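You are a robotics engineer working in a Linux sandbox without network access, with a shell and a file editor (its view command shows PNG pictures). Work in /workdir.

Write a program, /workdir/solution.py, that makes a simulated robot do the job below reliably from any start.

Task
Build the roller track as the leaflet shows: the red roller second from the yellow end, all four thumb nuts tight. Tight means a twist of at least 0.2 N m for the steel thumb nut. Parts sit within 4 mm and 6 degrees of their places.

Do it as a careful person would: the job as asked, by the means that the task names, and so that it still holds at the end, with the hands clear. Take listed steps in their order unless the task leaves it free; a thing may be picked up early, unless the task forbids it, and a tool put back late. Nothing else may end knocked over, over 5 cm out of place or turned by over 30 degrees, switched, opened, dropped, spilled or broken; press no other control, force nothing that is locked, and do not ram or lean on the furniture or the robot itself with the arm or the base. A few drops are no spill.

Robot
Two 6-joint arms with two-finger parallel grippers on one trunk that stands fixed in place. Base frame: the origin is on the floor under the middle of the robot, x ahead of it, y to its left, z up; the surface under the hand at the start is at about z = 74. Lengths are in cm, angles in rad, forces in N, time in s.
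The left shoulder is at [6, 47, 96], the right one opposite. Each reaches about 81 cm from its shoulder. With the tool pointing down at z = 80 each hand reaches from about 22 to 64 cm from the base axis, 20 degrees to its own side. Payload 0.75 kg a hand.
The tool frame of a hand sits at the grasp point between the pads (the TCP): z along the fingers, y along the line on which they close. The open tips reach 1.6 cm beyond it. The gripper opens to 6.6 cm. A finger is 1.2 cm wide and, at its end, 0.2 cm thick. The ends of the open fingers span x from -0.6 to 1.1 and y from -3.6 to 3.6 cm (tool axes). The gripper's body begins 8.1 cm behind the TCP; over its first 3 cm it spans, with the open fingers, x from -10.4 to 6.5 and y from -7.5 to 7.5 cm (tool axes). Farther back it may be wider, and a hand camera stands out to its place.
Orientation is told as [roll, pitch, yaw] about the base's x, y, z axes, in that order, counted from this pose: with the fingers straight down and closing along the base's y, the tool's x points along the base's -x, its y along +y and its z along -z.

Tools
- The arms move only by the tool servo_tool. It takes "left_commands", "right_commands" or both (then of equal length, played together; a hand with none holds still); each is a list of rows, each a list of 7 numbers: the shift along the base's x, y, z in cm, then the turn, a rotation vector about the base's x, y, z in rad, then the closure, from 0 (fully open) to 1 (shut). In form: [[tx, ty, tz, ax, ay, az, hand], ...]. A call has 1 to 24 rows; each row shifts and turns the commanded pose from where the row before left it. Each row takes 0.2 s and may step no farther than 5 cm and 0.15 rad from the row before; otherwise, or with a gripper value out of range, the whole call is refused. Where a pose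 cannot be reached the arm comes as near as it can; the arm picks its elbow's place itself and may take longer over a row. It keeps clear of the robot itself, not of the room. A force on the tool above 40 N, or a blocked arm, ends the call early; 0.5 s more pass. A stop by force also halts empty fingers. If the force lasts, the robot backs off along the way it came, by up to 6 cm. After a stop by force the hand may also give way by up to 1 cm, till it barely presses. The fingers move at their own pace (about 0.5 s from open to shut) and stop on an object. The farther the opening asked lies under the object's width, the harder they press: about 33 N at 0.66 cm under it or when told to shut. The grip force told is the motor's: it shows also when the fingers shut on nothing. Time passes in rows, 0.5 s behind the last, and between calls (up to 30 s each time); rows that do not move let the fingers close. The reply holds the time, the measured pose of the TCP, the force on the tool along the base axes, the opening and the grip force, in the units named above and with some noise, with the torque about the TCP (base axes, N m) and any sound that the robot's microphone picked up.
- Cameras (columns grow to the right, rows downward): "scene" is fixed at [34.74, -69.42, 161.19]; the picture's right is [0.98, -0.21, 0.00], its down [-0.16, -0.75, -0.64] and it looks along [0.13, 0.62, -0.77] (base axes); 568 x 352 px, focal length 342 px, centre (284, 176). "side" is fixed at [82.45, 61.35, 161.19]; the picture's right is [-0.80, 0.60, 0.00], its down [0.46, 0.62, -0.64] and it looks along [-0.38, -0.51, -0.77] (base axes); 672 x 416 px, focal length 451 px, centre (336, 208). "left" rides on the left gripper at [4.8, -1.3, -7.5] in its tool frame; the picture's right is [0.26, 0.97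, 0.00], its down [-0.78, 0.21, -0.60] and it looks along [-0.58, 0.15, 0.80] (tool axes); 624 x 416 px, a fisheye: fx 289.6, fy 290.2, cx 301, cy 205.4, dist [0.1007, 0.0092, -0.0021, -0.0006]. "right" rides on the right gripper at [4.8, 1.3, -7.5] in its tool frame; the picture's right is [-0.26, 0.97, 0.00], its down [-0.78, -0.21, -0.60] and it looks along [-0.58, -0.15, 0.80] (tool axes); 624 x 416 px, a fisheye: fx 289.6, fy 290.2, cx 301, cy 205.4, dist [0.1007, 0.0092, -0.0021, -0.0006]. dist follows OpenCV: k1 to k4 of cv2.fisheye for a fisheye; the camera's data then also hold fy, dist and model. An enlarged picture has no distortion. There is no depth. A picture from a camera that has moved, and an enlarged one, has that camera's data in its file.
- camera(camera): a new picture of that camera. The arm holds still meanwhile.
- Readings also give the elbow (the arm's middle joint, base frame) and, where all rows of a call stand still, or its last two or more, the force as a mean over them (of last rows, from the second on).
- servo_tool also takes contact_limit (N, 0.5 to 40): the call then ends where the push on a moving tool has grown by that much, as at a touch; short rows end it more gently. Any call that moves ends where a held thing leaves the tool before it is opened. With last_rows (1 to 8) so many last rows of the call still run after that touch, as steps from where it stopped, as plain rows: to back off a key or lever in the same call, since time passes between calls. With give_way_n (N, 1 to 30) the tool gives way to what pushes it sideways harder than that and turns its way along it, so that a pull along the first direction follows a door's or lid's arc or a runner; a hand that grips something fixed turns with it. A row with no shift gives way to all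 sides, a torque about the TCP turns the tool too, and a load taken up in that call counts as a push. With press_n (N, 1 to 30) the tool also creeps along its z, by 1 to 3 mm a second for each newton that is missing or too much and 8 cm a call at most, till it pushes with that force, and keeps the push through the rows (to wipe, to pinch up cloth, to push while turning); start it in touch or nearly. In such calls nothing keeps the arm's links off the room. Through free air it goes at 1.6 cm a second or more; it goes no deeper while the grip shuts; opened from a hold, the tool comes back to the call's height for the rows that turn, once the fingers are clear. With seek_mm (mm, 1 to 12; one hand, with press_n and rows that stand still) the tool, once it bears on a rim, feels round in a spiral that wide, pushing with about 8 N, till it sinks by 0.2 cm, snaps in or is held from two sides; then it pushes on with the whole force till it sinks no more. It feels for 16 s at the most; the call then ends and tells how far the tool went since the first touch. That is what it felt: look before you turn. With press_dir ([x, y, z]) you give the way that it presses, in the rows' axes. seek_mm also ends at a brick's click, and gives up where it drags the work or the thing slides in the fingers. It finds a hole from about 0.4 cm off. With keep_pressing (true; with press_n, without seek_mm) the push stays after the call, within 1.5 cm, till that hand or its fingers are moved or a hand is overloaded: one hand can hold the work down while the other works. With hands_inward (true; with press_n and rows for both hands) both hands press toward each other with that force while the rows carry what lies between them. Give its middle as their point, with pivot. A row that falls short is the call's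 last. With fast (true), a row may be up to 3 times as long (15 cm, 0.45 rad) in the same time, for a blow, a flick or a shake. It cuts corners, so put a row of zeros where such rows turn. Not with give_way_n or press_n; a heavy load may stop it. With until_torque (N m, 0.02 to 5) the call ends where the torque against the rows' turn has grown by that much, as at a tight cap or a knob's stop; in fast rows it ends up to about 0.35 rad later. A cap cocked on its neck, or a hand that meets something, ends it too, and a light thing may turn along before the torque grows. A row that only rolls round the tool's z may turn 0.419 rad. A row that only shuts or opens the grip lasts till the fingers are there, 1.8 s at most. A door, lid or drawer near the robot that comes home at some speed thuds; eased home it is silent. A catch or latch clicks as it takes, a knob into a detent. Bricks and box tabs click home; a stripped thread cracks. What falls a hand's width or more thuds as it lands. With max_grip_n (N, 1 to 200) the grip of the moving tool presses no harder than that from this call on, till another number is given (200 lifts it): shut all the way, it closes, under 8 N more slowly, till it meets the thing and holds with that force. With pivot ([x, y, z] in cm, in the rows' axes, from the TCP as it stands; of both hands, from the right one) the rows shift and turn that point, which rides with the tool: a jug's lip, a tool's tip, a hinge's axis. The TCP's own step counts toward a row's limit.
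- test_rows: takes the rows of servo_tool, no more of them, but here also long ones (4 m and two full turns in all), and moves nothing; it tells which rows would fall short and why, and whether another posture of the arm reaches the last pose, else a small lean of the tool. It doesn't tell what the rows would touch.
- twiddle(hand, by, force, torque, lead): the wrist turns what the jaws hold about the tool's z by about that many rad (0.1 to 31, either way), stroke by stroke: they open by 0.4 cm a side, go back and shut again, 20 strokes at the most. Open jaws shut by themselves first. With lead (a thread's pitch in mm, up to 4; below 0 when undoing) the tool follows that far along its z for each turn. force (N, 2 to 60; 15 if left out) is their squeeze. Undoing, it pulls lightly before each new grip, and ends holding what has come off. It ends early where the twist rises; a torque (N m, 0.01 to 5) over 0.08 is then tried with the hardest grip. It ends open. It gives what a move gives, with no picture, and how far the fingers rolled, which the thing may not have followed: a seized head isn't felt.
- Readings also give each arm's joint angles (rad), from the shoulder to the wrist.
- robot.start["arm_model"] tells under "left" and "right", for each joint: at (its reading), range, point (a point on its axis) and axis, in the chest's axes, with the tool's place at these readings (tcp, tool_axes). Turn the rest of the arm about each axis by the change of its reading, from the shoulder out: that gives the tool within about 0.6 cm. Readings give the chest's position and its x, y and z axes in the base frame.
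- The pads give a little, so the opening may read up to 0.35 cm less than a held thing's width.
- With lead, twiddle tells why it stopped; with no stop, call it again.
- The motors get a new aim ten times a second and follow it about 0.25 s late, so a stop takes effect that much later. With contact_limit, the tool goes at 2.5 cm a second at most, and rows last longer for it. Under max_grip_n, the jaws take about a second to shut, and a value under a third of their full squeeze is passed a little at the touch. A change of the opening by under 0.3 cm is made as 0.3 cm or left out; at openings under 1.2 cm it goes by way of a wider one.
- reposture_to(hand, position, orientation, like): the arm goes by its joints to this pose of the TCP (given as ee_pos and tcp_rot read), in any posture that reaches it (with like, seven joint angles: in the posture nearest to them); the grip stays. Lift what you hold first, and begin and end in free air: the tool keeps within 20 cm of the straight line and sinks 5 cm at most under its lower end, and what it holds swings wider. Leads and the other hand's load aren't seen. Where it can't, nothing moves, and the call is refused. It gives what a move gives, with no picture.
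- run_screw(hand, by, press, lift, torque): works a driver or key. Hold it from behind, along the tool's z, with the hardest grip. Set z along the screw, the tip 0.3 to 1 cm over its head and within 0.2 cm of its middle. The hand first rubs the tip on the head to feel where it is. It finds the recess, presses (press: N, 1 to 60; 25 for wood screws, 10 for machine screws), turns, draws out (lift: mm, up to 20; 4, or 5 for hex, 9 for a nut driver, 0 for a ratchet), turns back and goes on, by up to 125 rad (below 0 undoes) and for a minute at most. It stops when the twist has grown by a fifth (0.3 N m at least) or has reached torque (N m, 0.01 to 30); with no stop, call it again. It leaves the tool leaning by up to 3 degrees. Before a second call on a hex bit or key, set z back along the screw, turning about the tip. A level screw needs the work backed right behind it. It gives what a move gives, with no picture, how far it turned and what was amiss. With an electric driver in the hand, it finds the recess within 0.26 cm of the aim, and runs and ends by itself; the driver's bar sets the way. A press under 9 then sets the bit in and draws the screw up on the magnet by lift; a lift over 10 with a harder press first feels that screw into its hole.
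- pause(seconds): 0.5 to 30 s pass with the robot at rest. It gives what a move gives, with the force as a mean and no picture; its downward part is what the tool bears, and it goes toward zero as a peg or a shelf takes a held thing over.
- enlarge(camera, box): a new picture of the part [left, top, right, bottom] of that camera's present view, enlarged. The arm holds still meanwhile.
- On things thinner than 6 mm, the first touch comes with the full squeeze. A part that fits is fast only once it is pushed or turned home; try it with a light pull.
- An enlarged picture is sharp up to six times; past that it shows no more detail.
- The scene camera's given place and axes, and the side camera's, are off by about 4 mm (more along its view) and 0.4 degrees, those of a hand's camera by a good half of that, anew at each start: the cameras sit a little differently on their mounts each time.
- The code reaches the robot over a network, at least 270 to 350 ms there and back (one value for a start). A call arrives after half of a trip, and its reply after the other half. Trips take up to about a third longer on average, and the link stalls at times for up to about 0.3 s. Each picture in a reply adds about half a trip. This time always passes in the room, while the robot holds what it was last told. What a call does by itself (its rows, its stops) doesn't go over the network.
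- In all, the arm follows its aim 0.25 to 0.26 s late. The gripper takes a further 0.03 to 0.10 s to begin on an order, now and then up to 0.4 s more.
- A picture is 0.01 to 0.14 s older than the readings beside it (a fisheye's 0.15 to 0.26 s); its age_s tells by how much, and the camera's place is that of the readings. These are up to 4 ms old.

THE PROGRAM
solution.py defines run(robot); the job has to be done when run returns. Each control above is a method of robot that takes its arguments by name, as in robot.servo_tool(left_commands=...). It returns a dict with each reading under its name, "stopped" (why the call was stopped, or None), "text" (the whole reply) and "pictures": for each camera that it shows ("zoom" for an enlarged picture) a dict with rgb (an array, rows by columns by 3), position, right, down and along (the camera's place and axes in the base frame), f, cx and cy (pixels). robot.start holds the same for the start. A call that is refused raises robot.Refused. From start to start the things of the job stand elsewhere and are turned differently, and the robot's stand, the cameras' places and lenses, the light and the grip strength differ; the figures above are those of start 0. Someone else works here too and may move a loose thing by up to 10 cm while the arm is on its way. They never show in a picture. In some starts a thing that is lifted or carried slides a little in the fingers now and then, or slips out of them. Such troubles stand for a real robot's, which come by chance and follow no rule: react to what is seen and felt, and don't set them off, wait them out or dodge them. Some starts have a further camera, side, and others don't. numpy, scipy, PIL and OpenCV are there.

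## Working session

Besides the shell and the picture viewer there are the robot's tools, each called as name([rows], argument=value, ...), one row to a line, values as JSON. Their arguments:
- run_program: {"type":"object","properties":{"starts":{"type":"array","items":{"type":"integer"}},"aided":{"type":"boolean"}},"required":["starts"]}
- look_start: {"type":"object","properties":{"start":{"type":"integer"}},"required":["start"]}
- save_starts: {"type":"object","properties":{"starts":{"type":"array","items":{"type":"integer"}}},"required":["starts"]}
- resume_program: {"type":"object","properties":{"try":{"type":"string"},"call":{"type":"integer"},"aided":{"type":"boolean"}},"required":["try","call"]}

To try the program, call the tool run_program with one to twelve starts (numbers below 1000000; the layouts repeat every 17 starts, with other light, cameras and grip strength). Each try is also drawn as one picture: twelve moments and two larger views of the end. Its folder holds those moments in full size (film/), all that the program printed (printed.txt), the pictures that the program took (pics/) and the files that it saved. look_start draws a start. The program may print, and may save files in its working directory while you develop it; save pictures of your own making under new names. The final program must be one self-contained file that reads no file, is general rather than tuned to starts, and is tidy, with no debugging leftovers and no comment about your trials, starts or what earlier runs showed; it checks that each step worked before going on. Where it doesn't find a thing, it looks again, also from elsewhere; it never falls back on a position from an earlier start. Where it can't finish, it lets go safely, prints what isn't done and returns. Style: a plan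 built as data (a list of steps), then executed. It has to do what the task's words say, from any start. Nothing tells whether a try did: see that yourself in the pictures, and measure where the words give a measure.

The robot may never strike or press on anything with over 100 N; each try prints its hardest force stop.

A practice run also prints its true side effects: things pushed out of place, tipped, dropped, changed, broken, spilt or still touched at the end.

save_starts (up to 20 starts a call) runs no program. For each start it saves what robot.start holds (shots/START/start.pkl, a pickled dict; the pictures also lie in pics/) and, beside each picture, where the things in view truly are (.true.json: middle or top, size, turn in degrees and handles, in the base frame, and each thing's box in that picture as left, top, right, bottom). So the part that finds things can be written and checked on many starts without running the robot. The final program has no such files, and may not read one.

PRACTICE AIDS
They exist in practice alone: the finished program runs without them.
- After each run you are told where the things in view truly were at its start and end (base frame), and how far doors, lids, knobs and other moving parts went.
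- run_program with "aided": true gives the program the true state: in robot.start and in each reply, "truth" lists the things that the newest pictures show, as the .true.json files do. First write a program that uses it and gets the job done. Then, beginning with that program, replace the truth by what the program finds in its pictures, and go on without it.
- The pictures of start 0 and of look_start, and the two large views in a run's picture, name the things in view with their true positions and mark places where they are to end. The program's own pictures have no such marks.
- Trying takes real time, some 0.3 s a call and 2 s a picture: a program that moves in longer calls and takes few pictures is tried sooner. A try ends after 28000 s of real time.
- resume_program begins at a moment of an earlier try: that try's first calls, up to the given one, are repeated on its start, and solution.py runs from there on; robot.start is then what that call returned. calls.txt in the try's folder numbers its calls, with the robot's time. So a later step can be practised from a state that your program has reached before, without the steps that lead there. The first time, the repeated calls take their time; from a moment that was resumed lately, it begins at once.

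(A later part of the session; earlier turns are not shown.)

```bash
cd /workdir/dev; ls; ls src; wc -l src/*; cat mk.sh; cat src/a_head* src/b_shapes*
```

```text
an1.py
ba0.py
ba1.py
ba2.py
base.py
e1.py
e2.py
e3.py
e4.py
fing.py
fing2.py
geo.py
k0.py
k1.py
ld.py
mk.sh
mont.py
n1.py
n2.py
n3.py
n4.py
n5.py
n6.py
o1.py
o2.py
o3.py
o4.py
o5.py
o6.py
o7.py
o8.py
o9.py
old
q1.py
q2.py
q3.py
q4.py
q5.py
src
sv.py
t1.py
t2.py
t3.py
t4.py
t5.py
t6.py
v.py
x0.py
x1.py
x2.py
x3.py
x4.py
x5.py
xa.py
a_head.py
b_shapes.py
c_vision.py
d_arm.py
e_bench.py
e_overview.py
f_watch.py
g_hands.py
h_plan.py
   104 src/a_head.py
   259 src/b_shapes.py
   181 src/c_vision.py
   312 src/d_arm.py
   300 src/e_bench.py
   120 src/e_overview.py
   297 src/f_watch.py
   387 src/g_hands.py
    65 src/h_plan.py
  2025 total
#!/bin/bash
# mk.sh [state.pkl] [test.py]
cd /workdir/dev; cat src/*.py x0.py $2 > ../solution.py
if [ -n "$1" ]; then python - $1 >> ../solution.py <<'P'
import sys,base64
print("def BLOB():\n    import base64\n    return base64.b64decode(%r)"%base64.b64encode(open(sys.argv[1],'rb').read()).decode())
P
fi
python -c "import ast;ast.parse(open('../solution.py').read())"
"""Builds the roller track of the leaflet with two soft arms.

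Every part is found, gripped and set in by fitting its known shape to the pictures of the hand cameras.
The far side of the frame lies beyond the reach of an upright hand, so the rails are first laid aside,
parts are passed to the hand that needs them, and the frame is drawn to the front of the table.
Lengths are in cm, angles in rad, and a pose is a 4 x 4 matrix.
"""
import itertools
from collections import Counter
from copy import copy
from dataclasses import dataclass
from functools import partial
from typing import Callable

import cv2
import numpy as np
from scipy.spatial.transform import Rotation

cv2.setNumThreads(1)

TABLE = 74.0
HANDS = ("left", "right")
SIDE = {"left": 1.0, "right": -1.0}
OTHER = {"left": "right", "right": "left"}
FULL_OPENING = 6.6
FINGERTIP = 1.75
FINGERTIP_CORNERS = np.array([(0.9, 0, 1.75), (-0.35, 0, 1.85)])
PAD = np.array([0.2, 0, FINGERTIP - 0.5])
X, Y, Z = np.eye(3)


# ---------------------------------------------------------------- poses

def rotation(vector):
    return cv2.Rodrigues(np.asarray(vector, float))[0]


def rotation_vector(matrix):
    return Rotation.from_matrix(matrix).as_rotvec()


def pose(position=(0, 0, 0), axes=None):
    result = np.eye(4)
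    result[:3, 3] = position
    if axes is not None:
        result[:3, :3] = axes
    return result


def flat(x, y, yaw, z=TABLE):
    return pose((x, y, z), rotation(yaw * Z))


def heading(placed):
    return np.arctan2(placed[1, 0], placed[0, 0])


def inverse(placed):
    return pose(-placed[:3, :3].T @ placed[:3, 3], placed[:3, :3].T)


def carry(placed, points):
    return points @ placed[:3, :3].T + placed[:3, 3]


def shifted(placed, shift):
    return pose(shift) @ placed


def from_twist(twist):
    return pose(twist[:3], rotation(twist[3:]))


def to_twist(placed):
    return np.r_[placed[:3, 3], rotation_vector(placed[:3, :3])]


def wrapped(angle):
    return (angle + np.pi) % (2 * np.pi) - np.pi


def between(start, end, share):
    return start @ from_twist(share * to_twist(inverse(start) @ end))


def adjoint(placed):
    axes, result = placed[:3, :3], np.zeros((6, 6))
    result[:3, :3] = result[3:, 3:] = axes
    result[:3, 3:] = np.cross(placed[:3, 3], axes.T).T
    return result


def spread(shifts, turns, pivot=np.eye(4)):
    """The covariance of a body's pose, in its own axes, that may shift along and turn about the pivot's axes."""
    root = adjoint(pivot) * np.r_[np.broadcast_to(shifts, 3), np.broadcast_to(turns, 3)]
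    return root @ root.T


def unit(vector):
    return vector / np.maximum(np.linalg.norm(vector, axis=-1, keepdims=True), 1e-9)


def dot(first, second):
    return np.sum(first * second, axis=-1)


# ---------------------------------------------------------------- shapes

# A cue weighs the relative change of red, green and blue that tells a face from what lies beside it.
ANY = (0, 0, 0)
LIGHT = (0.33, 0.34, 0.33)
METAL = (-0.5, 0, 1.5)
YELLOW = (0.5, 0.5, -1)
BLUE = (-1, 0, 1)
RED = (1, -1, 0)
DARK = (-1, 0, 0)


class Shape:
    """Points on the edges of a body, its round rods, and boxes that hide what lies behind it."""

    def __init__(self):
        self.edges = np.zeros((0, 6, 3))
        self.holes = []
        self.rods = []
        self.boxes = []

    def add(self, points, along, face, side, cue, inner_cue):
        """Edge points between two faces: `cue` holds where they lie on the outline, `inner_cue` elsewhere."""
        fields = [np.broadcast_to(field, points.shape) for field in (points, along, face, side, cue, inner_cue)]
        self.edges = np.concatenate([self.edges, np.stack(fields, axis=1)])

    def line(self, start, end, face, side, cue, inner_cue=None, gap=0.35):
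        start, end = np.array(start, float), np.array(end, float)
        count = max(1, round(np.linalg.norm(end - start) / gap) - 1)
        points = np.linspace(start, end, count + 2)[1:-1]
        self.add(points, unit(end - start), face, side, cue, cue if inner_cue is None else inner_cue)

    def ring(self, centre, axis, radius, kind, cue, inner_cue=None, count=16):
        """A circle: the "rim" of an end face, a "hole" or a "spot" in a face, or a "band" round a rod."""
        angles = np.arange(count)[:, None] * 2 * np.pi / count
        first = np.cross(axis, X if abs(axis[0]) < 0.9 else Y)
        out = np.cos(angles) * first + np.sin(angles) * np.cross(axis, first)
        face, side = {"rim": (axis, out), "hole": (axis, axis - 0.01 * out), "spot": (axis, axis + 0.01 * out),
                      "band": (out, out + 0.01 * axis)}[kind]
        if kind == "hole":
            self.holes += range(len(self.edges), len(self.edges) + count)
        self.add(centre + radius * out, np.cross(axis, out), face, unit(side), cue,
                 cue if inner_cue is None else inner_cue)

    def rod(self, start, end, radius, cue=ANY, gap=0.3):
        start, end = np.array(start, float), np.array(end, float)
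        count = max(3, round(np.linalg.norm(end - start) / gap))
        self.rods.append((np.linspace(start, end, count), unit(end - start), radius, np.array(cue, float)))

    def top(self, low, high, cue, inner_cue=None, ends=True):
        (x0, y0), (x1, y1, z) = low[:2], high
        for y, side in ((y0, -Y), (y1, Y)):
            self.line((x0, y, z), (x1, y, z), Z, side, cue, inner_cue)
        for x, side in ((x0, -X), (x1, X)) if ends else ():
            self.line((x, y0, z), (x, y1, z), Z, side, cue, inner_cue, gap=0.25)

    def include(self, other, placed, edges=True):
        """Adds another shape that stands square to this one."""
        turn = placed[:3, :3].T
        self.boxes += [np.sort(carry(placed, np.array(box, float)), axis=0) for box in other.boxes]
        if edges:
            moved = other.edges.copy()
            moved[:, 0] = carry(placed, moved[:, 0])
            moved[:, 1:4] = moved[:, 1:4] @ turn
            self.edges = np.concatenate([self.edges, moved])
            self.rods += [(carry(placed, points), axis @ turn, radius, cue) for points, axis, radius, cue in other.rods]
        return self

    def hides(self, points, eye):
        hidden = np.zeros(len(points), bool)
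        rays = eye - points
        rays = np.where(np.abs(rays) < 1e-9, 1e-9, rays)
        for low, high in self.boxes:
            first, second = (np.add(low, 0.03) - points) / rays, (np.subtract(high, 0.03) - points) / rays
            enters, leaves = np.minimum(first, second).max(axis=1), np.maximum(first, second).min(axis=1)
            hidden |= (leaves > np.maximum(enters, 0)) & (enters < 1)
        return hidden

    def seen_from(self, eye):
        """The edge points in view, with their directions, the way off their face, and their cues."""
        points, along, face, side, cue, inner_cue = self.edges.transpose(1, 0, 2)
        sight = unit(eye - points)
        face_seen, side_seen = dot(sight, face) > 0.02, dot(sight, side) > 0.02
        blend = dot(face, side)[:, None]
        off = unit(np.where(face_seen[:, None], side - blend * face, face - blend * side))
        cue = np.where((face_seen & side_seen)[:, None], inner_cue, cue)
        found = [np.stack([points, along, off, cue], axis=1)[face_seen | side_seen]]
        found[0] = found[0][~self.hides(found[0][:, 0], eye)]
        for middle, axis, radius, cue in self.rods:
            toward = eye - middle[0] - axis * dot(eye - middle[0], axis)
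            lean = min(radius / np.linalg.norm(toward), 0.99)
            for sign in (-1, 1):
                off = lean * unit(toward) + sign * np.sqrt(1 - lean ** 2) * np.cross(axis, unit(toward))
                rows = np.stack(np.broadcast_arrays(middle + radius * off, axis, off, cue), axis=1)
                found.append(rows if radius > 1 and len(self.boxes) < 3 else rows[~self.hides(rows[:, 0], eye)])
        return np.concatenate(found).transpose(1, 0, 2)


# The frame's x runs toward its yellow end, and its z up from the table.
FRAME_LENGTH, FRAME_OUTER, FRAME_INNER, WALL_TOP = 17.0, 9.8, 7.5, 4.8
SLOTS = (12.5, 7.5, 2.5, -2.5, -7.5, -12.5)
SLOT_FLOOR, AXLE_RADIUS = 3.8, 0.35
STUD_X, STUD_Y, STUD_TOP = 10.0, 8.7, 8.1
BAR_X, BAR_TOP, PIN_Y, PIN_TOP = 15.8, 3.0, 4.0, 5.2


def stud_shape(foot):
    shape = Shape()
    shape.rod((0, 0, foot + 0.25), (0, 0, STUD_TOP - 0.15), 0.3, gap=0.15 if foot > WALL_TOP else 0.3)
    shape.ring(STUD_TOP * Z, Z, 0.228, "spot", ANY, count=10)
    return shape


def frame_shape():
    shape = Shape()
    bounds = np.r_[-FRAME_LENGTH - 0.635, sorted(SLOTS), FRAME_LENGTH + 0.635]
    for y0, y1 in ((-FRAME_OUTER, -FRAME_INNER), (FRAME_INNER, FRAME_OUTER)):
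        shape.boxes.append(((-FRAME_LENGTH, y0, 0), (FRAME_LENGTH, y1, SLOT_FLOOR)))
        for start, end in zip(bounds[:-1] + 0.635, bounds[1:] - 0.635):
            shape.top((start, y0), (end, y1, WALL_TOP), METAL)
            shape.boxes.append(((start, y0, 0), (end, y1, WALL_TOP)))
        for x in SLOTS:
            for y, side in ((y0, -Y), (y1, Y)):
                shape.line((x - 0.435, y, SLOT_FLOOR), (x + 0.435, y, SLOT_FLOOR), Z, side, METAL, gap=0.25)
        for x in (-STUD_X, STUD_X):
            shape.include(stud_shape(WALL_TOP), pose((x, np.sign(y0) * STUD_Y, 0)))
    for x, cue, inner_cue in ((BAR_X, YELLOW, LIGHT), (-BAR_X, DARK, ANY)):
        shape.boxes.append(((x - 1.2, -FRAME_INNER, 0), (x + 1.2, FRAME_INNER, BAR_TOP)))
        for side in (-X, X):
            middle = np.array([x, 0, BAR_TOP]) + 1.19 * side
            shape.line(middle - FRAME_INNER * Y, middle + FRAME_INNER * Y, Z, side, cue, inner_cue)
        for y in (-PIN_Y, PIN_Y):
            shape.rod((x, y, BAR_TOP + 0.5), (x, y, PIN_TOP - 0.2), 0.4, METAL)
            shape.ring(np.array([x, y, PIN_TOP]), Z, 0.25, "spot", LIGHT, count=10)
    return shape


def bar_shape(size, hole_x, hole_radius, cue):
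    """A bar along x with two upright holes."""
    shape = Shape()
    x, y, z = np.divide(size, 2)
    shape.boxes.append(((-x, -y, -z), (x, y, z)))
    shape.top((-x, -y), (x, y, z), cue, ANY if cue == DARK else LIGHT)
    for sign in (-1, 1):
        shape.ring(np.array([sign * hole_x, 0, z]), Z, hole_radius, "hole", LIGHT)
        shape.line((-x, sign * y, -z), (x, sign * y, -z), sign * Y, -Z, cue, gap=0.9)
        shape.line((sign * x, -y, -z), (sign * x, y, -z), sign * X, -Z, cue, gap=0.6)
        for other in (-1, 1):
            shape.line((sign * x, other * y, -z), (sign * x, other * y, z), sign * X, other * Y, cue, ANY, gap=0.5)
    return shape


def roller_shape(cue):
    """A roller along x."""
    shape = Shape()
    shape.rod(-6.4 * X, 6.4 * X, 1.5, cue)
    shape.boxes += [((-7.1, -1.37, -0.6), (7.1, 1.37, 0.6)), ((-7.1, -1.05, -1.05), (7.1, 1.05, 1.05))]
    for side in (-X, X):
        shape.ring(6.6 * side, side, 1.5, "band", LIGHT if cue == ANY else RED, count=40)
        shape.rod(7.4 * side, 8.25 * side, AXLE_RADIUS, gap=0.2)
    return shape


def nut_face():
    shape = Shape()
    shape.ring(0.71 * Z, Z, 1.17, "rim", ANY, count=56)
    shape.ring(0.71 * Z, Z, 0.3, "hole", LIGHT, count=24)
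    return shape


def nut_shape():
    """A knurled disc on a collar."""
    shape = nut_face()
    shape.rod(-0.1 * Z, 0.55 * Z, 1.19)
    shape.ring(-0.21 * Z, -Z, 1.17, "rim", ANY, count=24)
    shape.ring(-0.71 * Z, -Z, 0.78, "rim", ANY, count=32)
    shape.ring(-0.71 * Z, -Z, 0.35, "hole", LIGHT, count=24)
    for angle in np.radians((22, 45, 68)):
        x, y = np.cos(angle), np.sin(angle)
        shape.boxes += [((-radius * x, -radius * y, low), (radius * x, radius * y, high))
                        for radius, low, high in ((1.17, -0.21, 0.71), (0.78, -0.71, 0))]
    return shape


@dataclass(eq=False)
class Kind:
    """A sort of part. Its origin is in its middle, and the fingers close along its y."""
    name: str
    size: tuple
    shape: Shape
    colour: str
    offset: float       # how far off its middle it is gripped, so that the camera sees an end or a hole
    tips: float         # how high above its middle the fingertips end
    gripped: float      # what the opening reads while it is held
    entry: float        # how far it sinks after it first meets the frame
    span: float         # how far off its middle it meets the frame
    round_about: int = None
    tip_axis: tuple = (1, 0, 0)
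    tip_angles: tuple = (0, np.pi / 2)     # the ways it can lie on the table, turned about the tip axis

    def hull(self):
        """Points on the part's surface that are the first to touch something."""
        if self.round_about == 2:
            return np.array([(radius * np.cos(angle), radius * np.sin(angle), z) for angle in np.arange(8) * np.pi / 4
                             for radius, z in ((1.22, 0.71), (1.22, -0.21), (0.8, -0.71))])
        corners = itertools.product(np.linspace(-0.5, 0.5, int(self.size[0])), (-0.5, 0.5), (-0.5, 0.5))
        return np.array(list(corners)) * self.size

    def tipped(self, x, y, yaw, angle):
        """The part's pose when it touches the table, turned about its tip axis."""
        axes = rotation(yaw * Z) @ rotation(np.multiply(angle, self.tip_axis))
        return pose((x, y, TABLE - np.min(self.hull() @ axes[2])), axes)

    def grip(self, tilt):
        """The tool's pose in the part's axes."""
        tool = pose(axes=rotation(tilt * Y) @ np.diag([1.0, -1.0, -1.0]))
        lowest = carry(tool, FINGERTIP_CORNERS)[:, 2].min()
        return shifted(tool, (self.offset - carry(tool, PAD)[0], 0, self.tips - lowest))

    def spins(self):
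        """The turns that leave the part as it is, each with the lean that it gives the hand."""
        if self.round_about == 2:
            return [(pose(axes=rotation(yaw * Z)), 0.0) for yaw in np.arange(12) * np.pi / 6]
        rolls = np.linspace(-0.36, 0.36, 9) if self.round_about == 0 else [0.0]
        return [(pose(axes=rotation(yaw * Z) @ rotation(roll * X)), abs(roll)) for yaw in (0, np.pi) for roll in rolls]

    def upright(self, placed):
        """The same place, told with the part's z as near to up as its roundness allows."""
        if self.round_about != 0:
            return placed
        across = unit(np.cross(Z, placed[:3, 0]))
        return pose(placed[:3, 3], np.stack([placed[:3, 0], across, np.cross(placed[:3, 0], across)], axis=1))


def bar_kind(name, size, hole_x, hole_radius, cue, colour, offset, bite, entry):
    shape = bar_shape(size, hole_x, hole_radius, cue)
    return Kind(name, size, shape, colour, offset, size[2] / 2 - bite, 2.13, entry, hole_x)


RAIL = bar_kind("rail", (34, 2.2, 2.2), STUD_X, 0.36, BLUE, "blue", 6.2, 1.5, STUD_TOP - WALL_TOP)
END_STOP = bar_kind("end stop", (12, 2.2, 4.6), PIN_Y, 0.45, YELLOW, "yellow", 0.4, 2.1, PIN_TOP - BAR_TOP)
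ENTRY_BLOCK = bar_kind("entry block", (12, 2.2, 2.6), PIN_Y, 0.46, DARK, "dark", 0.4, 1.3, PIN_TOP - BAR_TOP)
RED_ROLLER = Kind("red roller", (16.8, 3, 3), roller_shape(RED), "red", 3.0, -0.6, 2.87, 1.0, 8.0, 0, tip_angles=(0,))
PLAIN_ROLLER = Kind("plain roller", (16.8, 3, 3), roller_shape(ANY), "light", 3.0, -0.6, 2.87, 1.0, 8.0, 0, tip_angles=(0,))
NUT = Kind("thumb nut", (2.4, 2.4, 1.42), nut_shape(), "grey", 0.0, -0.5, 2.36, 0.6, 0.0, 2,
           (0, 1, 0), (0, 0.87, np.pi / 2, np.pi))

# The leaflet: each sort of part with its seats in the frame's axes, in the order of the steps.
AXLE_HEIGHT, RAIL_TOP, THREAD = SLOT_FLOOR + AXLE_RADIUS, WALL_TOP + 2.2, 0.6
LEAFLET = {
    RED_ROLLER: [flat(SLOTS[1], 0, np.pi / 2, AXLE_HEIGHT)],
    PLAIN_ROLLER: [flat(x, 0, np.pi / 2, AXLE_HEIGHT) for x in SLOTS if x != SLOTS[1]],
    END_STOP: [flat(BAR_X, 0, np.pi / 2, BAR_TOP + 2.3)],
    ENTRY_BLOCK: [flat(-BAR_X, 0, np.pi / 2, BAR_TOP + 1.3)],
    RAIL: [flat(0, y, 0, WALL_TOP + 1.1) for y in (-STUD_Y, STUD_Y)],
    NUT: [flat(x, y, 0, RAIL_TOP + 0.71) for x in (-STUD_X, STUD_X) for y in (-STUD_Y, STUD_Y)],
}
```

```bash
cd /workdir/dev; cat src/c_vision*
```

```text
# ---------------------------------------------------------------- pictures

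# Two convex pieces round one finger, in the tool's axes, with y counted from its pad.
FINGER = (np.array([(0.9, 0, 1.75), (-0.35, 0, 1.85), (0.9, 0.2, 1.75), (-0.35, 0.2, 1.85), (2.1, 0, -3.8),
                    (2.1, 2.3, -3.8), (-2.0, 0, -4.6), (-2.0, 2.3, -4.6)]),
          np.array([(2.1, 0, -3.8), (2.1, 2.4, -3.8), (2.9, 0, -4.7), (2.9, 2.5, -4.7), (2.8, 0, -5.8), (2.8, 2.7, -5.8),
                    (2.1, 0, -7.3), (2.1, 2.7, -7.3), (-2.0, 0, -4.6), (-2.0, 2.7, -4.6), (-2.0, 0.6, -7.5),
                    (-2.0, 2.7, -7.5)]))


class Picture:
    """A picture with its lens. `camera` is where it was taken from, as far as that is known."""

    def __init__(self, shot):
        self.lens = {key: value for key, value in shot.items() if key != "rgb"}
        self.fisheye = shot.get("model") == "fisheye"
        self.rgb = cv2.GaussianBlur(shot["rgb"].astype(np.float32), (0, 0), 0.6)
        self.size = np.array(self.rgb.shape[1::-1])
        self.focal = np.array([shot["f"], shot.get("fy", shot["f"])])
        self.centre = np.array([shot["cx"], shot["cy"]])
        axes = Rotation.from_matrix(np.array([shot["right"], shot["down"], shot["along"]]).T).as_matrix()
        self.camera = pose(shot["position"], axes)
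        self.blind = np.zeros(self.rgb.shape[:2], np.uint8)

    def project(self, points):
        """The pixels of points that are given in the camera's axes."""
        if not self.fisheye:
            return points[..., :2] / np.maximum(points[..., 2:], 0.05) * self.focal + self.centre
        radius = np.maximum(np.hypot(points[..., 0], points[..., 1]), 1e-9)
        angle = np.minimum(np.arctan2(radius, points[..., 2]), 1.5)
        bent = angle * np.polyval([*self.lens["dist"][::-1], 1], angle ** 2)
        return points[..., :2] * (bent / radius)[..., None] * self.focal + self.centre

    def shows(self, pixels, margin=3):
        inside = np.all((pixels >= margin) & (pixels < self.size - margin - 1), axis=-1)
        cells = np.clip(pixels, 0, self.size - 1).astype(int)
        return inside & (self.blind[cells[..., 1], cells[..., 0]] == 0)

    def sample(self, pixels, method=cv2.INTER_LINEAR):
        return cv2.remap(self.rgb, pixels.astype(np.float32), None, method, borderMode=cv2.BORDER_REPLICATE)

    def edge_score(self, pixels, across, cue, blur):
        """For each row of pixels, how well the picture's slopes there suit edges of these directions and cues."""
        smooth = cv2.GaussianBlur(np.log(self.rgb + 12), (0, 0), blur) * np.float32(blur)
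        pixels = pixels.astype(np.float32)
        fall = 0
        for axis in (0, 1):
            slope = cv2.Sobel(smooth, -1, 1 - axis, axis, scale=-0.3) * (self.blind == 0)[..., None]
            fall = fall + cv2.remap(slope, pixels, None, cv2.INTER_LINEAR) * across[:, axis, None].astype(np.float32)
        suits = np.where(cue.any(axis=1), np.einsum("dpc,pc->dp", fall, cue.astype(np.float32)),
                         np.linalg.norm(fall, axis=2) / 3.5)
        return np.clip(suits, -0.1, 0.25).mean(axis=1)

    def unmasked(self):
        result = copy(self)
        result.blind = np.zeros_like(self.blind)
        return result

    def mask_fingers(self, mount, opening, margin):
        self.blind[:] = 0
        for piece, side in itertools.product(FINGER, (-1, 1)):
            corners = (piece + opening / 2 * Y) * (1, side, 1)
            chords = np.linspace(corners[:, None], corners[None], 5).reshape(-1, 3)
            pixels = self.project(carry(inverse(mount), chords))
            cv2.fillConvexPoly(self.blind, cv2.convexHull(np.clip(pixels, -5000, 5000).round().astype(np.int32)), 1)
        width = 2 * round(margin * self.focal[0]) + 1
        self.blind = cv2.dilate(self.blind, cv2.getStructuringElement(cv2.MORPH_ELLIPSE, (width, width)))
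        if self.fisheye:
            columns, rows = np.meshgrid(*map(np.arange, self.size))
            self.blind[np.hypot(columns - self.centre[0], rows - self.centre[1]) > 355] = 1


@dataclass
class Fit:
    """A body's pose in the camera's axes, what the picture tells of it, and the share of its edges that showed."""
    placed: np.ndarray
    information: np.ndarray
    quality: float
    count: int


class Outline:
    """The edges of a shape as they should appear in a picture."""

    def __init__(self, picture, shape, placed, obstacles):
        self.picture = picture
        points, along, off, cue = shape.seen_from(inverse(placed)[:3, 3])
        in_camera = carry(placed, points)
        pixels = picture.project(in_camera)
        keep = picture.shows(pixels) & (in_camera[:, 2] > 0.5)
        for obstacle, where in obstacles:
            keep &= ~obstacle.hides(carry(inverse(where), in_camera), inverse(where)[:3, 3])
        self.points, self.cue, self.pixels = points[keep], cue[keep], pixels[keep]
        self.along = unit(picture.project(carry(placed, self.points + 0.01 * along[keep])) - self.pixels)
        across = self.along[:, ::-1] * (-1, 1)
        outward = picture.project(carry(placed, self.points + 0.01 * off[keep])) - self.pixels
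        self.across = across * np.where(dot(across, outward) < 0, -1, 1)[:, None]

    def profiles(self, reach):
        """Across each edge: the offsets, how well the change there suits the cue, and how strong it is."""
        offsets = np.arange(-reach - 2, reach + 2.01, 0.5)
        line = self.pixels[:, None] + offsets[:, None] * self.across[:, None]
        colours = sum(self.picture.sample(line + step * self.along[:, None]) for step in (-1.3, 0, 1.3)) / 3
        fall = colours[:, :-4] - colours[:, 4:]
        relative = fall / (colours[:, :-4] + colours[:, 4:] + 24) * 2
        suits = np.where(self.cue.any(axis=1)[:, None], dot(relative, self.cue[:, None]),
                         np.linalg.norm(relative, axis=2) / 2)
        return offsets[2:-2], suits, np.linalg.norm(fall, axis=2)

    def match(self, reach):
        """For each edge point, how far off the most likely edge in the picture lies, and whether there is one."""
        offsets, suits, strength = self.profiles(reach)
        signal = strength if reach <= 2 else suits
        peak = (signal[:, 1:-1] >= signal[:, :-2]) & (signal[:, 1:-1] > signal[:, 2:]) & (suits[:, 1:-1] > 0.04)
        score = peak * np.sqrt(np.clip(suits[:, 1:-1], 0, 0.5)) * np.exp(-(offsets[1:-1] / reach) ** 2)
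        best, rows = score.argmax(axis=1), np.arange(len(score))
        before, at, after = (signal[rows, best + step] for step in range(3))
        found = score[rows, best] > 0
        return offsets[best + 1] + found * 0.25 * (before - after) / np.minimum(before - 2 * at + after, -1e-6), found


def pixel_slopes(picture, placed, points):
    """How the pixels of a body's points move with a twist of that body."""
    here = picture.project(carry(placed, points))
    nudged = [picture.project(carry(placed @ from_twist(step), points)) for step in np.eye(6) * 1e-4]
    return np.stack([there - here for there in nudged], axis=-1) / 1e-4


def fit_shape(picture, shape, guess, looseness, reaches=(6, 4, 2.5, 1.5, 1.5), obstacles=(), start=None):
    """Moves a shape from its guessed pose, as far as the covariance allows, until it lies on the picture's edges."""
    prior = np.linalg.inv(looseness)
    placed = guess if start is None else start
    for reach in reaches:
        outline = Outline(picture, shape, placed, obstacles)
        if len(outline.points) < 12:
            return Fit(guess, np.zeros((6, 6)), 0.0, 0)
        offsets, found = outline.match(reach)
        points, across = outline.points[found], outline.across[found]
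        slopes = np.einsum("pij,pi->pj", pixel_slopes(picture, placed, points), across)
        miss, scale = -offsets[found], max(0.5, 0.35 * reach)
        strayed, step = to_twist(inverse(guess) @ placed), np.zeros(6)
        for _ in range(5):
            weights = 1 / (1 + ((miss + slopes @ step) / scale) ** 2) ** 2 / (2 * scale) ** 2
            information = (slopes.T * weights) @ slopes
            step = -np.linalg.solve(information + prior, (slopes.T * weights) @ miss + prior @ strayed)
        placed = placed @ from_twist(step)
    hits = np.sum(np.abs(miss + slopes @ step) < 1.0)
    return Fit(placed, information, hits / len(found), len(found))


def search_shape(picture, shape, guess, looseness, obstacles=(), draws=2500, tries=4, enough=0.75):
    """Like fit_shape, for a guess that may be far off: draws poses by the covariance and fits the likeliest."""
    outline = Outline(picture, shape, guess, obstacles)
    if len(outline.points) < 12:
        return Fit(guess, np.zeros((6, 6)), 0.0, 0)
    few = np.linspace(0, len(outline.points) - 1, min(len(outline.points), 220)).astype(int)
    slopes = pixel_slopes(picture, guess, outline.points[few]) @ np.linalg.cholesky(looseness)
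    width = np.sqrt(np.mean(np.sum(slopes ** 2, axis=(1, 2))))
    if width < 2.5:
        return fit_shape(picture, shape, guess, looseness, obstacles=obstacles)
    random = np.random.default_rng(0)
    steps = 1.3 * random.normal(size=(draws, 6))
    for blur, keep in ((max(1.5, width / 7), 40), (max(1.2, width / 14), 12), (1.0, 12)):
        pixels = outline.pixels[few] + np.einsum("pij,dj->dpi", slopes, steps)
        score = picture.edge_score(pixels, outline.across[few], outline.cue[few], blur) - 0.001 * dot(steps, steps)
        likeliest = np.argsort(-score)[:keep]
        found, places = steps[likeliest], pixels[likeliest]
        steps = np.r_[found, np.repeat(found, 400 // keep + 20, axis=0)]
        steps[keep:] += random.normal(size=steps[keep:].shape) * 0.9 * blur / width
    best, tried = None, []
    for step, place in zip(found, places):
        if len(tried) < tries and all(np.abs(place - other).mean() > 2 for other in tried):
            tried.append(place)
            start = guess @ from_twist(np.linalg.cholesky(looseness) @ step)
            fit = fit_shape(picture, shape, guess, looseness, (7, 5, 3.5, 2.5, 1.5, 1.5), obstacles, start)
            best = fit if best is None or fit.quality > best.quality else best
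            if best.quality > enough:
                break
    return best
```

```bash
cd /workdir/dev; cat src/d_arm*
```

```text
# ---------------------------------------------------------------- arms

SHOULDER = {hand: np.array([6.0, 47.0 * SIDE[hand], 96.0]) for hand in HANDS}
UPPER_ARM, FOREARM, HAND_LENGTH = np.array([5.955, 0, 30.0]), 30.0, 19.97
JOINT_LOW = np.array([-1.7, -1.7, 0.48, -1.5, 0.35, -2.9])
JOINT_HIGH = np.array([1.7, 1.18, 3.0, 1.5, 2.15, 2.9])
# How far the command of each joint must lead before friction lets the joint follow.
SLACK = np.array([0.002, 0.014, 0.006, 0.003, 0.004, 0.003])
DOWN = np.diag([-1.0, 1.0, -1.0])


class Trouble(Exception):
    """A step did not work out."""


def forward(hand, joints):
    """The tool's pose at these joint angles."""
    spin, placed = -SIDE[hand] * Z, pose(SHOULDER[hand])
    links = (0 * Z, UPPER_ARM, FOREARM * Z, 0 * Z, 0 * Z, HAND_LENGTH * Z)
    for axis, angle, link in zip((spin, Y, Y, spin, Y, spin), joints, links):
        turn = rotation(axis * angle)
        placed = placed @ pose(turn @ link, turn)
    return placed


def backward(hand, tool):
    """The joint angles, elbow up, for a pose of the tool; out of reach, those of the stretched arm."""
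    wrist = tool[:3, 3] - HAND_LENGTH * tool[:3, 2] - SHOULDER[hand]
    upper, far = np.linalg.norm(UPPER_ARM), np.linalg.norm(wrist)
    waist, slope = np.arctan2(wrist[1], wrist[0]), np.arccos(wrist[2] / far)
    shoulder = slope - np.arccos(min(1, (upper ** 2 + far ** 2 - FOREARM ** 2) / (2 * upper * far)))
    forearm = slope + np.arccos(min(1, (FOREARM ** 2 + far ** 2 - upper ** 2) / (2 * FOREARM * far)))
    shoulder -= np.arctan2(UPPER_ARM[0], UPPER_ARM[2])
    rest = (rotation(waist * Z) @ rotation(forearm * Y)).T @ tool[:3, :3]
    spin = -SIDE[hand]
    return np.array([spin * waist, shoulder, forearm - shoulder, spin * np.arctan2(rest[1, 2], rest[0, 2]),
                     np.arccos(np.clip(rest[2, 2], -1, 1)), spin * np.arctan2(rest[2, 1], -rest[2, 0])])


def within_reach(hand, tool):
    """The pose, drawn in toward the shoulder if the arm would be stretched."""
    wrist = tool[:3, 3] - HAND_LENGTH * tool[:3, 2] - SHOULDER[hand]
    excess = np.linalg.norm(wrist[:2]) - np.sqrt(59.7 ** 2 - wrist[2] ** 2)
    return shifted(tool, -max(excess, 0) * unit(wrist * (1, 1, 0)))


def leaned(hand, tool):
    """The pose, with the hand leaning back toward the shoulder as far as the arm's length asks."""
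    axis = np.cross(unit((tool[:3, 3] - SHOULDER[hand]) * (1, 1, 0)), Z)
    for lean in np.arange(0, 0.9, 0.03):
        result = pose(tool[:3, 3], rotation(axis * lean) @ tool[:3, :3])
        if np.linalg.norm(result[:3, 3] - HAND_LENGTH * result[:3, 2] - SHOULDER[hand]) < 58.5:
            break
    return within_reach(hand, result)


def upright_tool(position, yaw=0.0, pitch=0.0):
    return pose(position, rotation(yaw * Z) @ rotation(pitch * Y) @ DOWN)


def read_tool(reply, hand):
    return pose(reply[hand + "_ee_pos"], Rotation.from_euler("xyz", reply[hand + "_tcp_rot"]).as_matrix() @ DOWN)


def eased(count):
    """The shares of a way after each row, for a move of about so many rows that begins and ends gently."""
    lengths = np.ones(int(np.ceil(count))) if count < 1.3 else np.r_[0.4, np.ones(int(np.ceil(count - 0.7))), 0.35]
    return np.cumsum(lengths) / max(lengths.sum(), 1)


class Calibration:
    """A Kalman filter over the frame's place and each arm's errors: joint zeros, stand and camera mount."""

    ARM = {"left": slice(0, 18), "right": slice(18, 36)}
    FRAME = slice(36, 39)

    def __init__(self, start):
        self.nominal_mount = {hand: inverse(read_tool(start, hand)) @ Picture(start["pictures"][hand]).camera
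                              for hand in HANDS}
        self.state = np.zeros(39)
        sizes = np.r_[0.04, 0.008, 0.008, 0.07, 0.04, 0.06, [0.25] * 3, [0.003] * 3, [0.2] * 3, [0.004] * 3]
        self.covariance = np.diag(np.r_[sizes, sizes, 1, 1, 0.03] ** 2)
        for hand in HANDS:
            # The errors of the joints turn the hand, but leave its fingertips within some millimetres.
            joints = backward(hand, read_tool(start, hand))
            self.correct(self.slopes(lambda: self.tool(hand, joints))[:3], np.zeros(3), np.eye(3) / 0.9 ** 2)

    def stand(self, hand):
        shoulder = pose(SHOULDER[hand])
        return shoulder @ from_twist(self.state[self.ARM[hand]][6:12]) @ inverse(shoulder)

    def tool(self, hand, joints):
        """Where the tool truly is when the joints read so."""
        return self.stand(hand) @ forward(hand, joints + self.state[self.ARM[hand]][:6])

    def joints(self, hand, tool):
        return backward(hand, inverse(self.stand(hand)) @ tool) - self.state[self.ARM[hand]][:6]

    def mount(self, hand):
        return self.nominal_mount[hand] @ from_twist(self.state[self.ARM[hand]][12:])

    def camera(self, hand, joints):
        return self.tool(hand, joints) @ self.mount(hand)

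    def frame(self):
        return flat(*self.state[self.FRAME])

    def put_frame(self, placed, shift, turn):
        self.state[self.FRAME] = *placed[:2, 3], heading(placed)
        self.covariance[self.FRAME] = self.covariance[:, self.FRAME] = 0
        self.loosen_frame(shift, turn)

    def loosen_frame(self, shift, turn):
        self.covariance[self.FRAME, self.FRAME] += np.diag([shift, shift, turn]) ** 2

    def slopes(self, locate):
        """How a pose that follows from the state moves with it, in the pose's own axes."""
        back, result = inverse(locate()), np.zeros((6, len(self.state)))
        for index in range(len(self.state)):
            self.state[index] += 1e-5
            change = back @ locate()
            self.state[index] -= 1e-5
            result[:, index] = np.r_[change[:3, 3], change[2, 1], change[0, 2], change[1, 0]] / 1e-5
        return result

    def looseness(self, locate):
        slopes = self.slopes(locate)
        return slopes @ self.covariance @ slopes.T

    def correct(self, slopes, surprise, information):
        shared = self.covariance @ slopes.T
        gain = shared @ information @ np.linalg.inv(np.eye(len(surprise)) + slopes @ shared @ information)
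        self.state += gain @ surprise
        self.covariance -= gain @ shared.T
        self.covariance = (self.covariance + self.covariance.T) / 2

    def observe(self, locate, fit):
        """Takes in a fit of the body whose pose in the camera's axes `locate` predicts."""
        unmodelled = spread(0.035, 0.002, inverse(fit.placed))
        information = fit.information @ np.linalg.inv(np.eye(6) + unmodelled @ fit.information)
        state, covariance = self.state.copy(), self.covariance.copy()
        for _ in range(3):
            slopes = self.slopes(locate)
            surprise = to_twist(inverse(locate()) @ fit.placed) + slopes @ (self.state - state)
            self.state, self.covariance = state.copy(), covariance.copy()
            self.correct(slopes, surprise, information)


class Arm:
    """One arm: its readings, its commanded joint angles, and how far these lead the readings against friction."""

    def __init__(self, rig, hand):
        self.rig, self.hand = rig, hand
        self.command, self.lead = self.joints, np.zeros(6)
        self.closure = 0.0

    @property
    def joints(self):
        return backward(self.hand, read_tool(self.rig.reply, self.hand))

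    @property
    def tool(self):
        return self.rig.calibration.tool(self.hand, self.joints)

    @property
    def opening(self):
        return self.rig.reply[self.hand + "_grip_width"]

    def line(self, start, goal, step):
        """Joint angles, row by row, along a straight line."""
        length, turn = np.linalg.norm(np.reshape(to_twist(inverse(start) @ goal), (2, 3)), axis=1)
        return [self.rig.calibration.joints(self.hand, between(start, goal, share))
                for share in eased(max(length / step, turn / 0.1))]

    def arc(self, start, goal, step, lever, bulge=0.0):
        """Poses, row by row, along an arc round the shoulder; what the hand holds stays level."""
        ends = [self.rig.calibration.joints(self.hand, tool) for tool in (start, goal)]
        turn = goal[:3, :3] @ start[:3, :3].T
        yaw = np.arctan2(turn[1, 0] - turn[0, 1], turn[0, 0] + turn[1, 1])
        by_joints = -SIDE[self.hand] * (ends[1] - ends[0]) @ (1, 0, 0, 0, 0, -1)
        yaw = by_joints + wrapped(yaw - by_joints)
        tilt = rotation_vector(rotation(-yaw * Z) @ turn)
        first, last = (np.array([np.hypot(x, y), np.arctan2(y, x), z])
                       for x, y, z in (start[:3, 3] - SHOULDER[self.hand], goal[:3, 3] - SHOULDER[self.hand]))
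        length = np.linalg.norm(np.abs(last - first) * (1, max(first[0], last[0]), 1) + 2.5 * abs(bulge) * X)
        tools = []
        for share in eased(max(length, np.linalg.norm(tilt + yaw * Z) * lever) / step):
            radius, bearing, height = first + share * (last - first) + bulge * np.sin(np.pi * share) * X
            tool = pose(SHOULDER[self.hand] + (radius * np.cos(bearing), radius * np.sin(bearing), height),
                        rotation(share * yaw * Z) @ rotation(share * tilt) @ start[:3, :3])
            tools.append(within_reach(self.hand, tool))
        return tools

    def through(self, tools):
        return [self.rig.calibration.joints(self.hand, within_reach(self.hand, tool)) for tool in tools]

    def route(self, goal, height, step=4.0):
        """Joint angles that lead up to a safe height, across, and down to a pose."""
        start = self.tool
        up, over = (within_reach(self.hand, shifted(tool, max(height - tool[2, 3], 0) * Z)) for tool in (start, goal))
        return self.line(start, up, 2.5) + self.through(self.arc(up, over, step, step / 0.135)) + self.line(over, goal, 2.5)

    def commands(self, path):
        """The joint angles with their leads, from the present ones on, that bring the arm along a path."""
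        result, before, lead = [self.joints + self.lead], self.joints, np.clip(self.lead, -SLACK, SLACK)
        for joints in path:
            moves = np.abs(joints - before) > (0.0003, 0.0006, 0.001, 0.0012, 0.0015, 0.0015)
            lead = np.where(moves, np.sign(joints - before) * SLACK, lead)
            before = np.where(moves, joints, before)
            result.append(before + lead)
        return result

    def rows(self, commands):
        poses, rows = [forward(self.hand, self.command + joints - commands[0]) for joints in commands], []
        for before, after in zip(poses, poses[1:]):
            row = np.r_[after[:3, 3] - before[:3, 3], rotation_vector(after[:3, :3] @ before[:3, :3].T)]
            parts = int(max(np.linalg.norm(row[:3]) / 4.9, np.linalg.norm(row[3:]) / 0.148)) + 1
            rows += [[*(row / parts).tolist(), self.closure]] * parts
        return rows

    def still(self, count=1):
        return [[0.0] * 6 + [self.closure]] * count

    def follow(self, path, touching=False):
        self.rig.play({self: self.commands(path)}, touching)

    def move(self, goal, step=2.0, touching=False):
        self.follow(self.line(self.tool, goal, step), touching)

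    def settle(self, goal, tolerance, lever=4.0, tries=4):
        """Moves on until the fingertips, and what lies a lever's length from them, are level with a pose."""
        for _ in range(tries):
            tool = self.tool
            turn = rotation_vector(tool[:3, :3] @ goal[:3, :3].T)
            if np.linalg.norm(np.r_[(tool - goal)[:3, 3] * (1, 1, 0.5), lever * turn * (0.3, 0.3, 1)]) < tolerance:
                break
            self.move(goal)

    def order_opening(self, opening):
        """The fingers go to this opening with the next move."""
        self.closure = float(np.clip(1 - opening / FULL_OPENING, 0, 1))

    def open_to(self, opening):
        self.order_opening(opening)
        self.rig.play({self: [self.joints + self.lead]}, touching=True)

    def relax(self):
        """Takes the lead out of the command, so that friction alone holds the joints where they are."""
        self.rig.play({self: [self.joints + self.lead, self.joints]})

    def fix_command(self):
        """Commands the present pose afresh, so that it is known exactly. The hand must be in free air."""
        tool = forward(self.hand, self.command)
        self.command = backward(self.hand, tool)
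        self.rig.call("reposture_to", hand=self.hand, position=tool[:3, 3].tolist(),
                      orientation=Rotation.from_matrix(tool[:3, :3] @ DOWN).as_euler("xyz").tolist(),
                      like=np.insert(self.command, 2, 0).tolist())

    def roll(self, angle, step=0.4, rest=0, **stop):
        """Sets the fingers as ordered, then turns the wrist alone to an angle that grows clockwise."""
        turn = angle + SIDE[self.hand] * self.command[5]
        count = int(abs(turn) / step) + 1
        row = [0.0, 0.0, 0.0, *(forward(self.hand, self.command)[:3, 2] * turn / count).tolist(), self.closure]
        rows = self.still() + [row] * count + self.still(rest)
        stopped = self.rig.call("servo_tool", **{self.hand + "_commands": rows}, **stop)["stopped"]
        self.command[5], self.lead[5] = -SIDE[self.hand] * angle, 0
        if stopped:
            self.command, self.lead = self.joints, np.zeros(6)
        return stopped

    def look(self):
        """A picture of the hand's camera, with its true place."""
        picture = Picture(self.rig.call("camera", camera=self.hand)["pictures"][self.hand])
        picture.mask_fingers(self.rig.calibration.mount(self.hand), self.opening, 0.03)
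        picture.hand, picture.joints, picture.fits = self.hand, self.joints, []
        return picture


class Rig:
    """The robot with both arms."""

    def __init__(self, robot):
        self.robot, self.reply = robot, robot.start
        self.calibration = Calibration(robot.start)
        self.arms = {hand: Arm(self, hand) for hand in HANDS}

    def call(self, tool, **arguments):
        try:
            reply = getattr(self.robot, tool)(**arguments)
        except self.robot.Refused as refusal:
            raise Trouble(f"a call was refused: {refusal}") from refusal
        if "left_ee_pos" in reply:
            self.reply = reply
        return reply

    def play(self, commands, touching=False):
        """Plays commanded joint angles on one arm or both. In touch, what the arm lags is kept as its strain."""
        rows = {arm: arm.rows(joints) for arm, joints in commands.items()}
        count = max(1, *map(len, rows.values()))
        rows = {arm.hand + "_commands": own + arm.still(count - len(own)) for arm, own in rows.items()}
        for first in range(0, count, 24):
            stopped = self.call("servo_tool", **{key: own[first:first + 24] for key, own in rows.items()})["stopped"]
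            if stopped:
                for arm in commands:
                    arm.command, arm.lead = arm.joints, np.zeros(6)
                raise Trouble(f"a move was stopped: {stopped}")
        for arm, joints in commands.items():
            arm.command, arm.lead = arm.command + joints[-1] - joints[0], wrapped(joints[-1] - arm.joints)
            if not touching:
                arm.lead = np.clip(arm.lead, -SLACK, SLACK)
```

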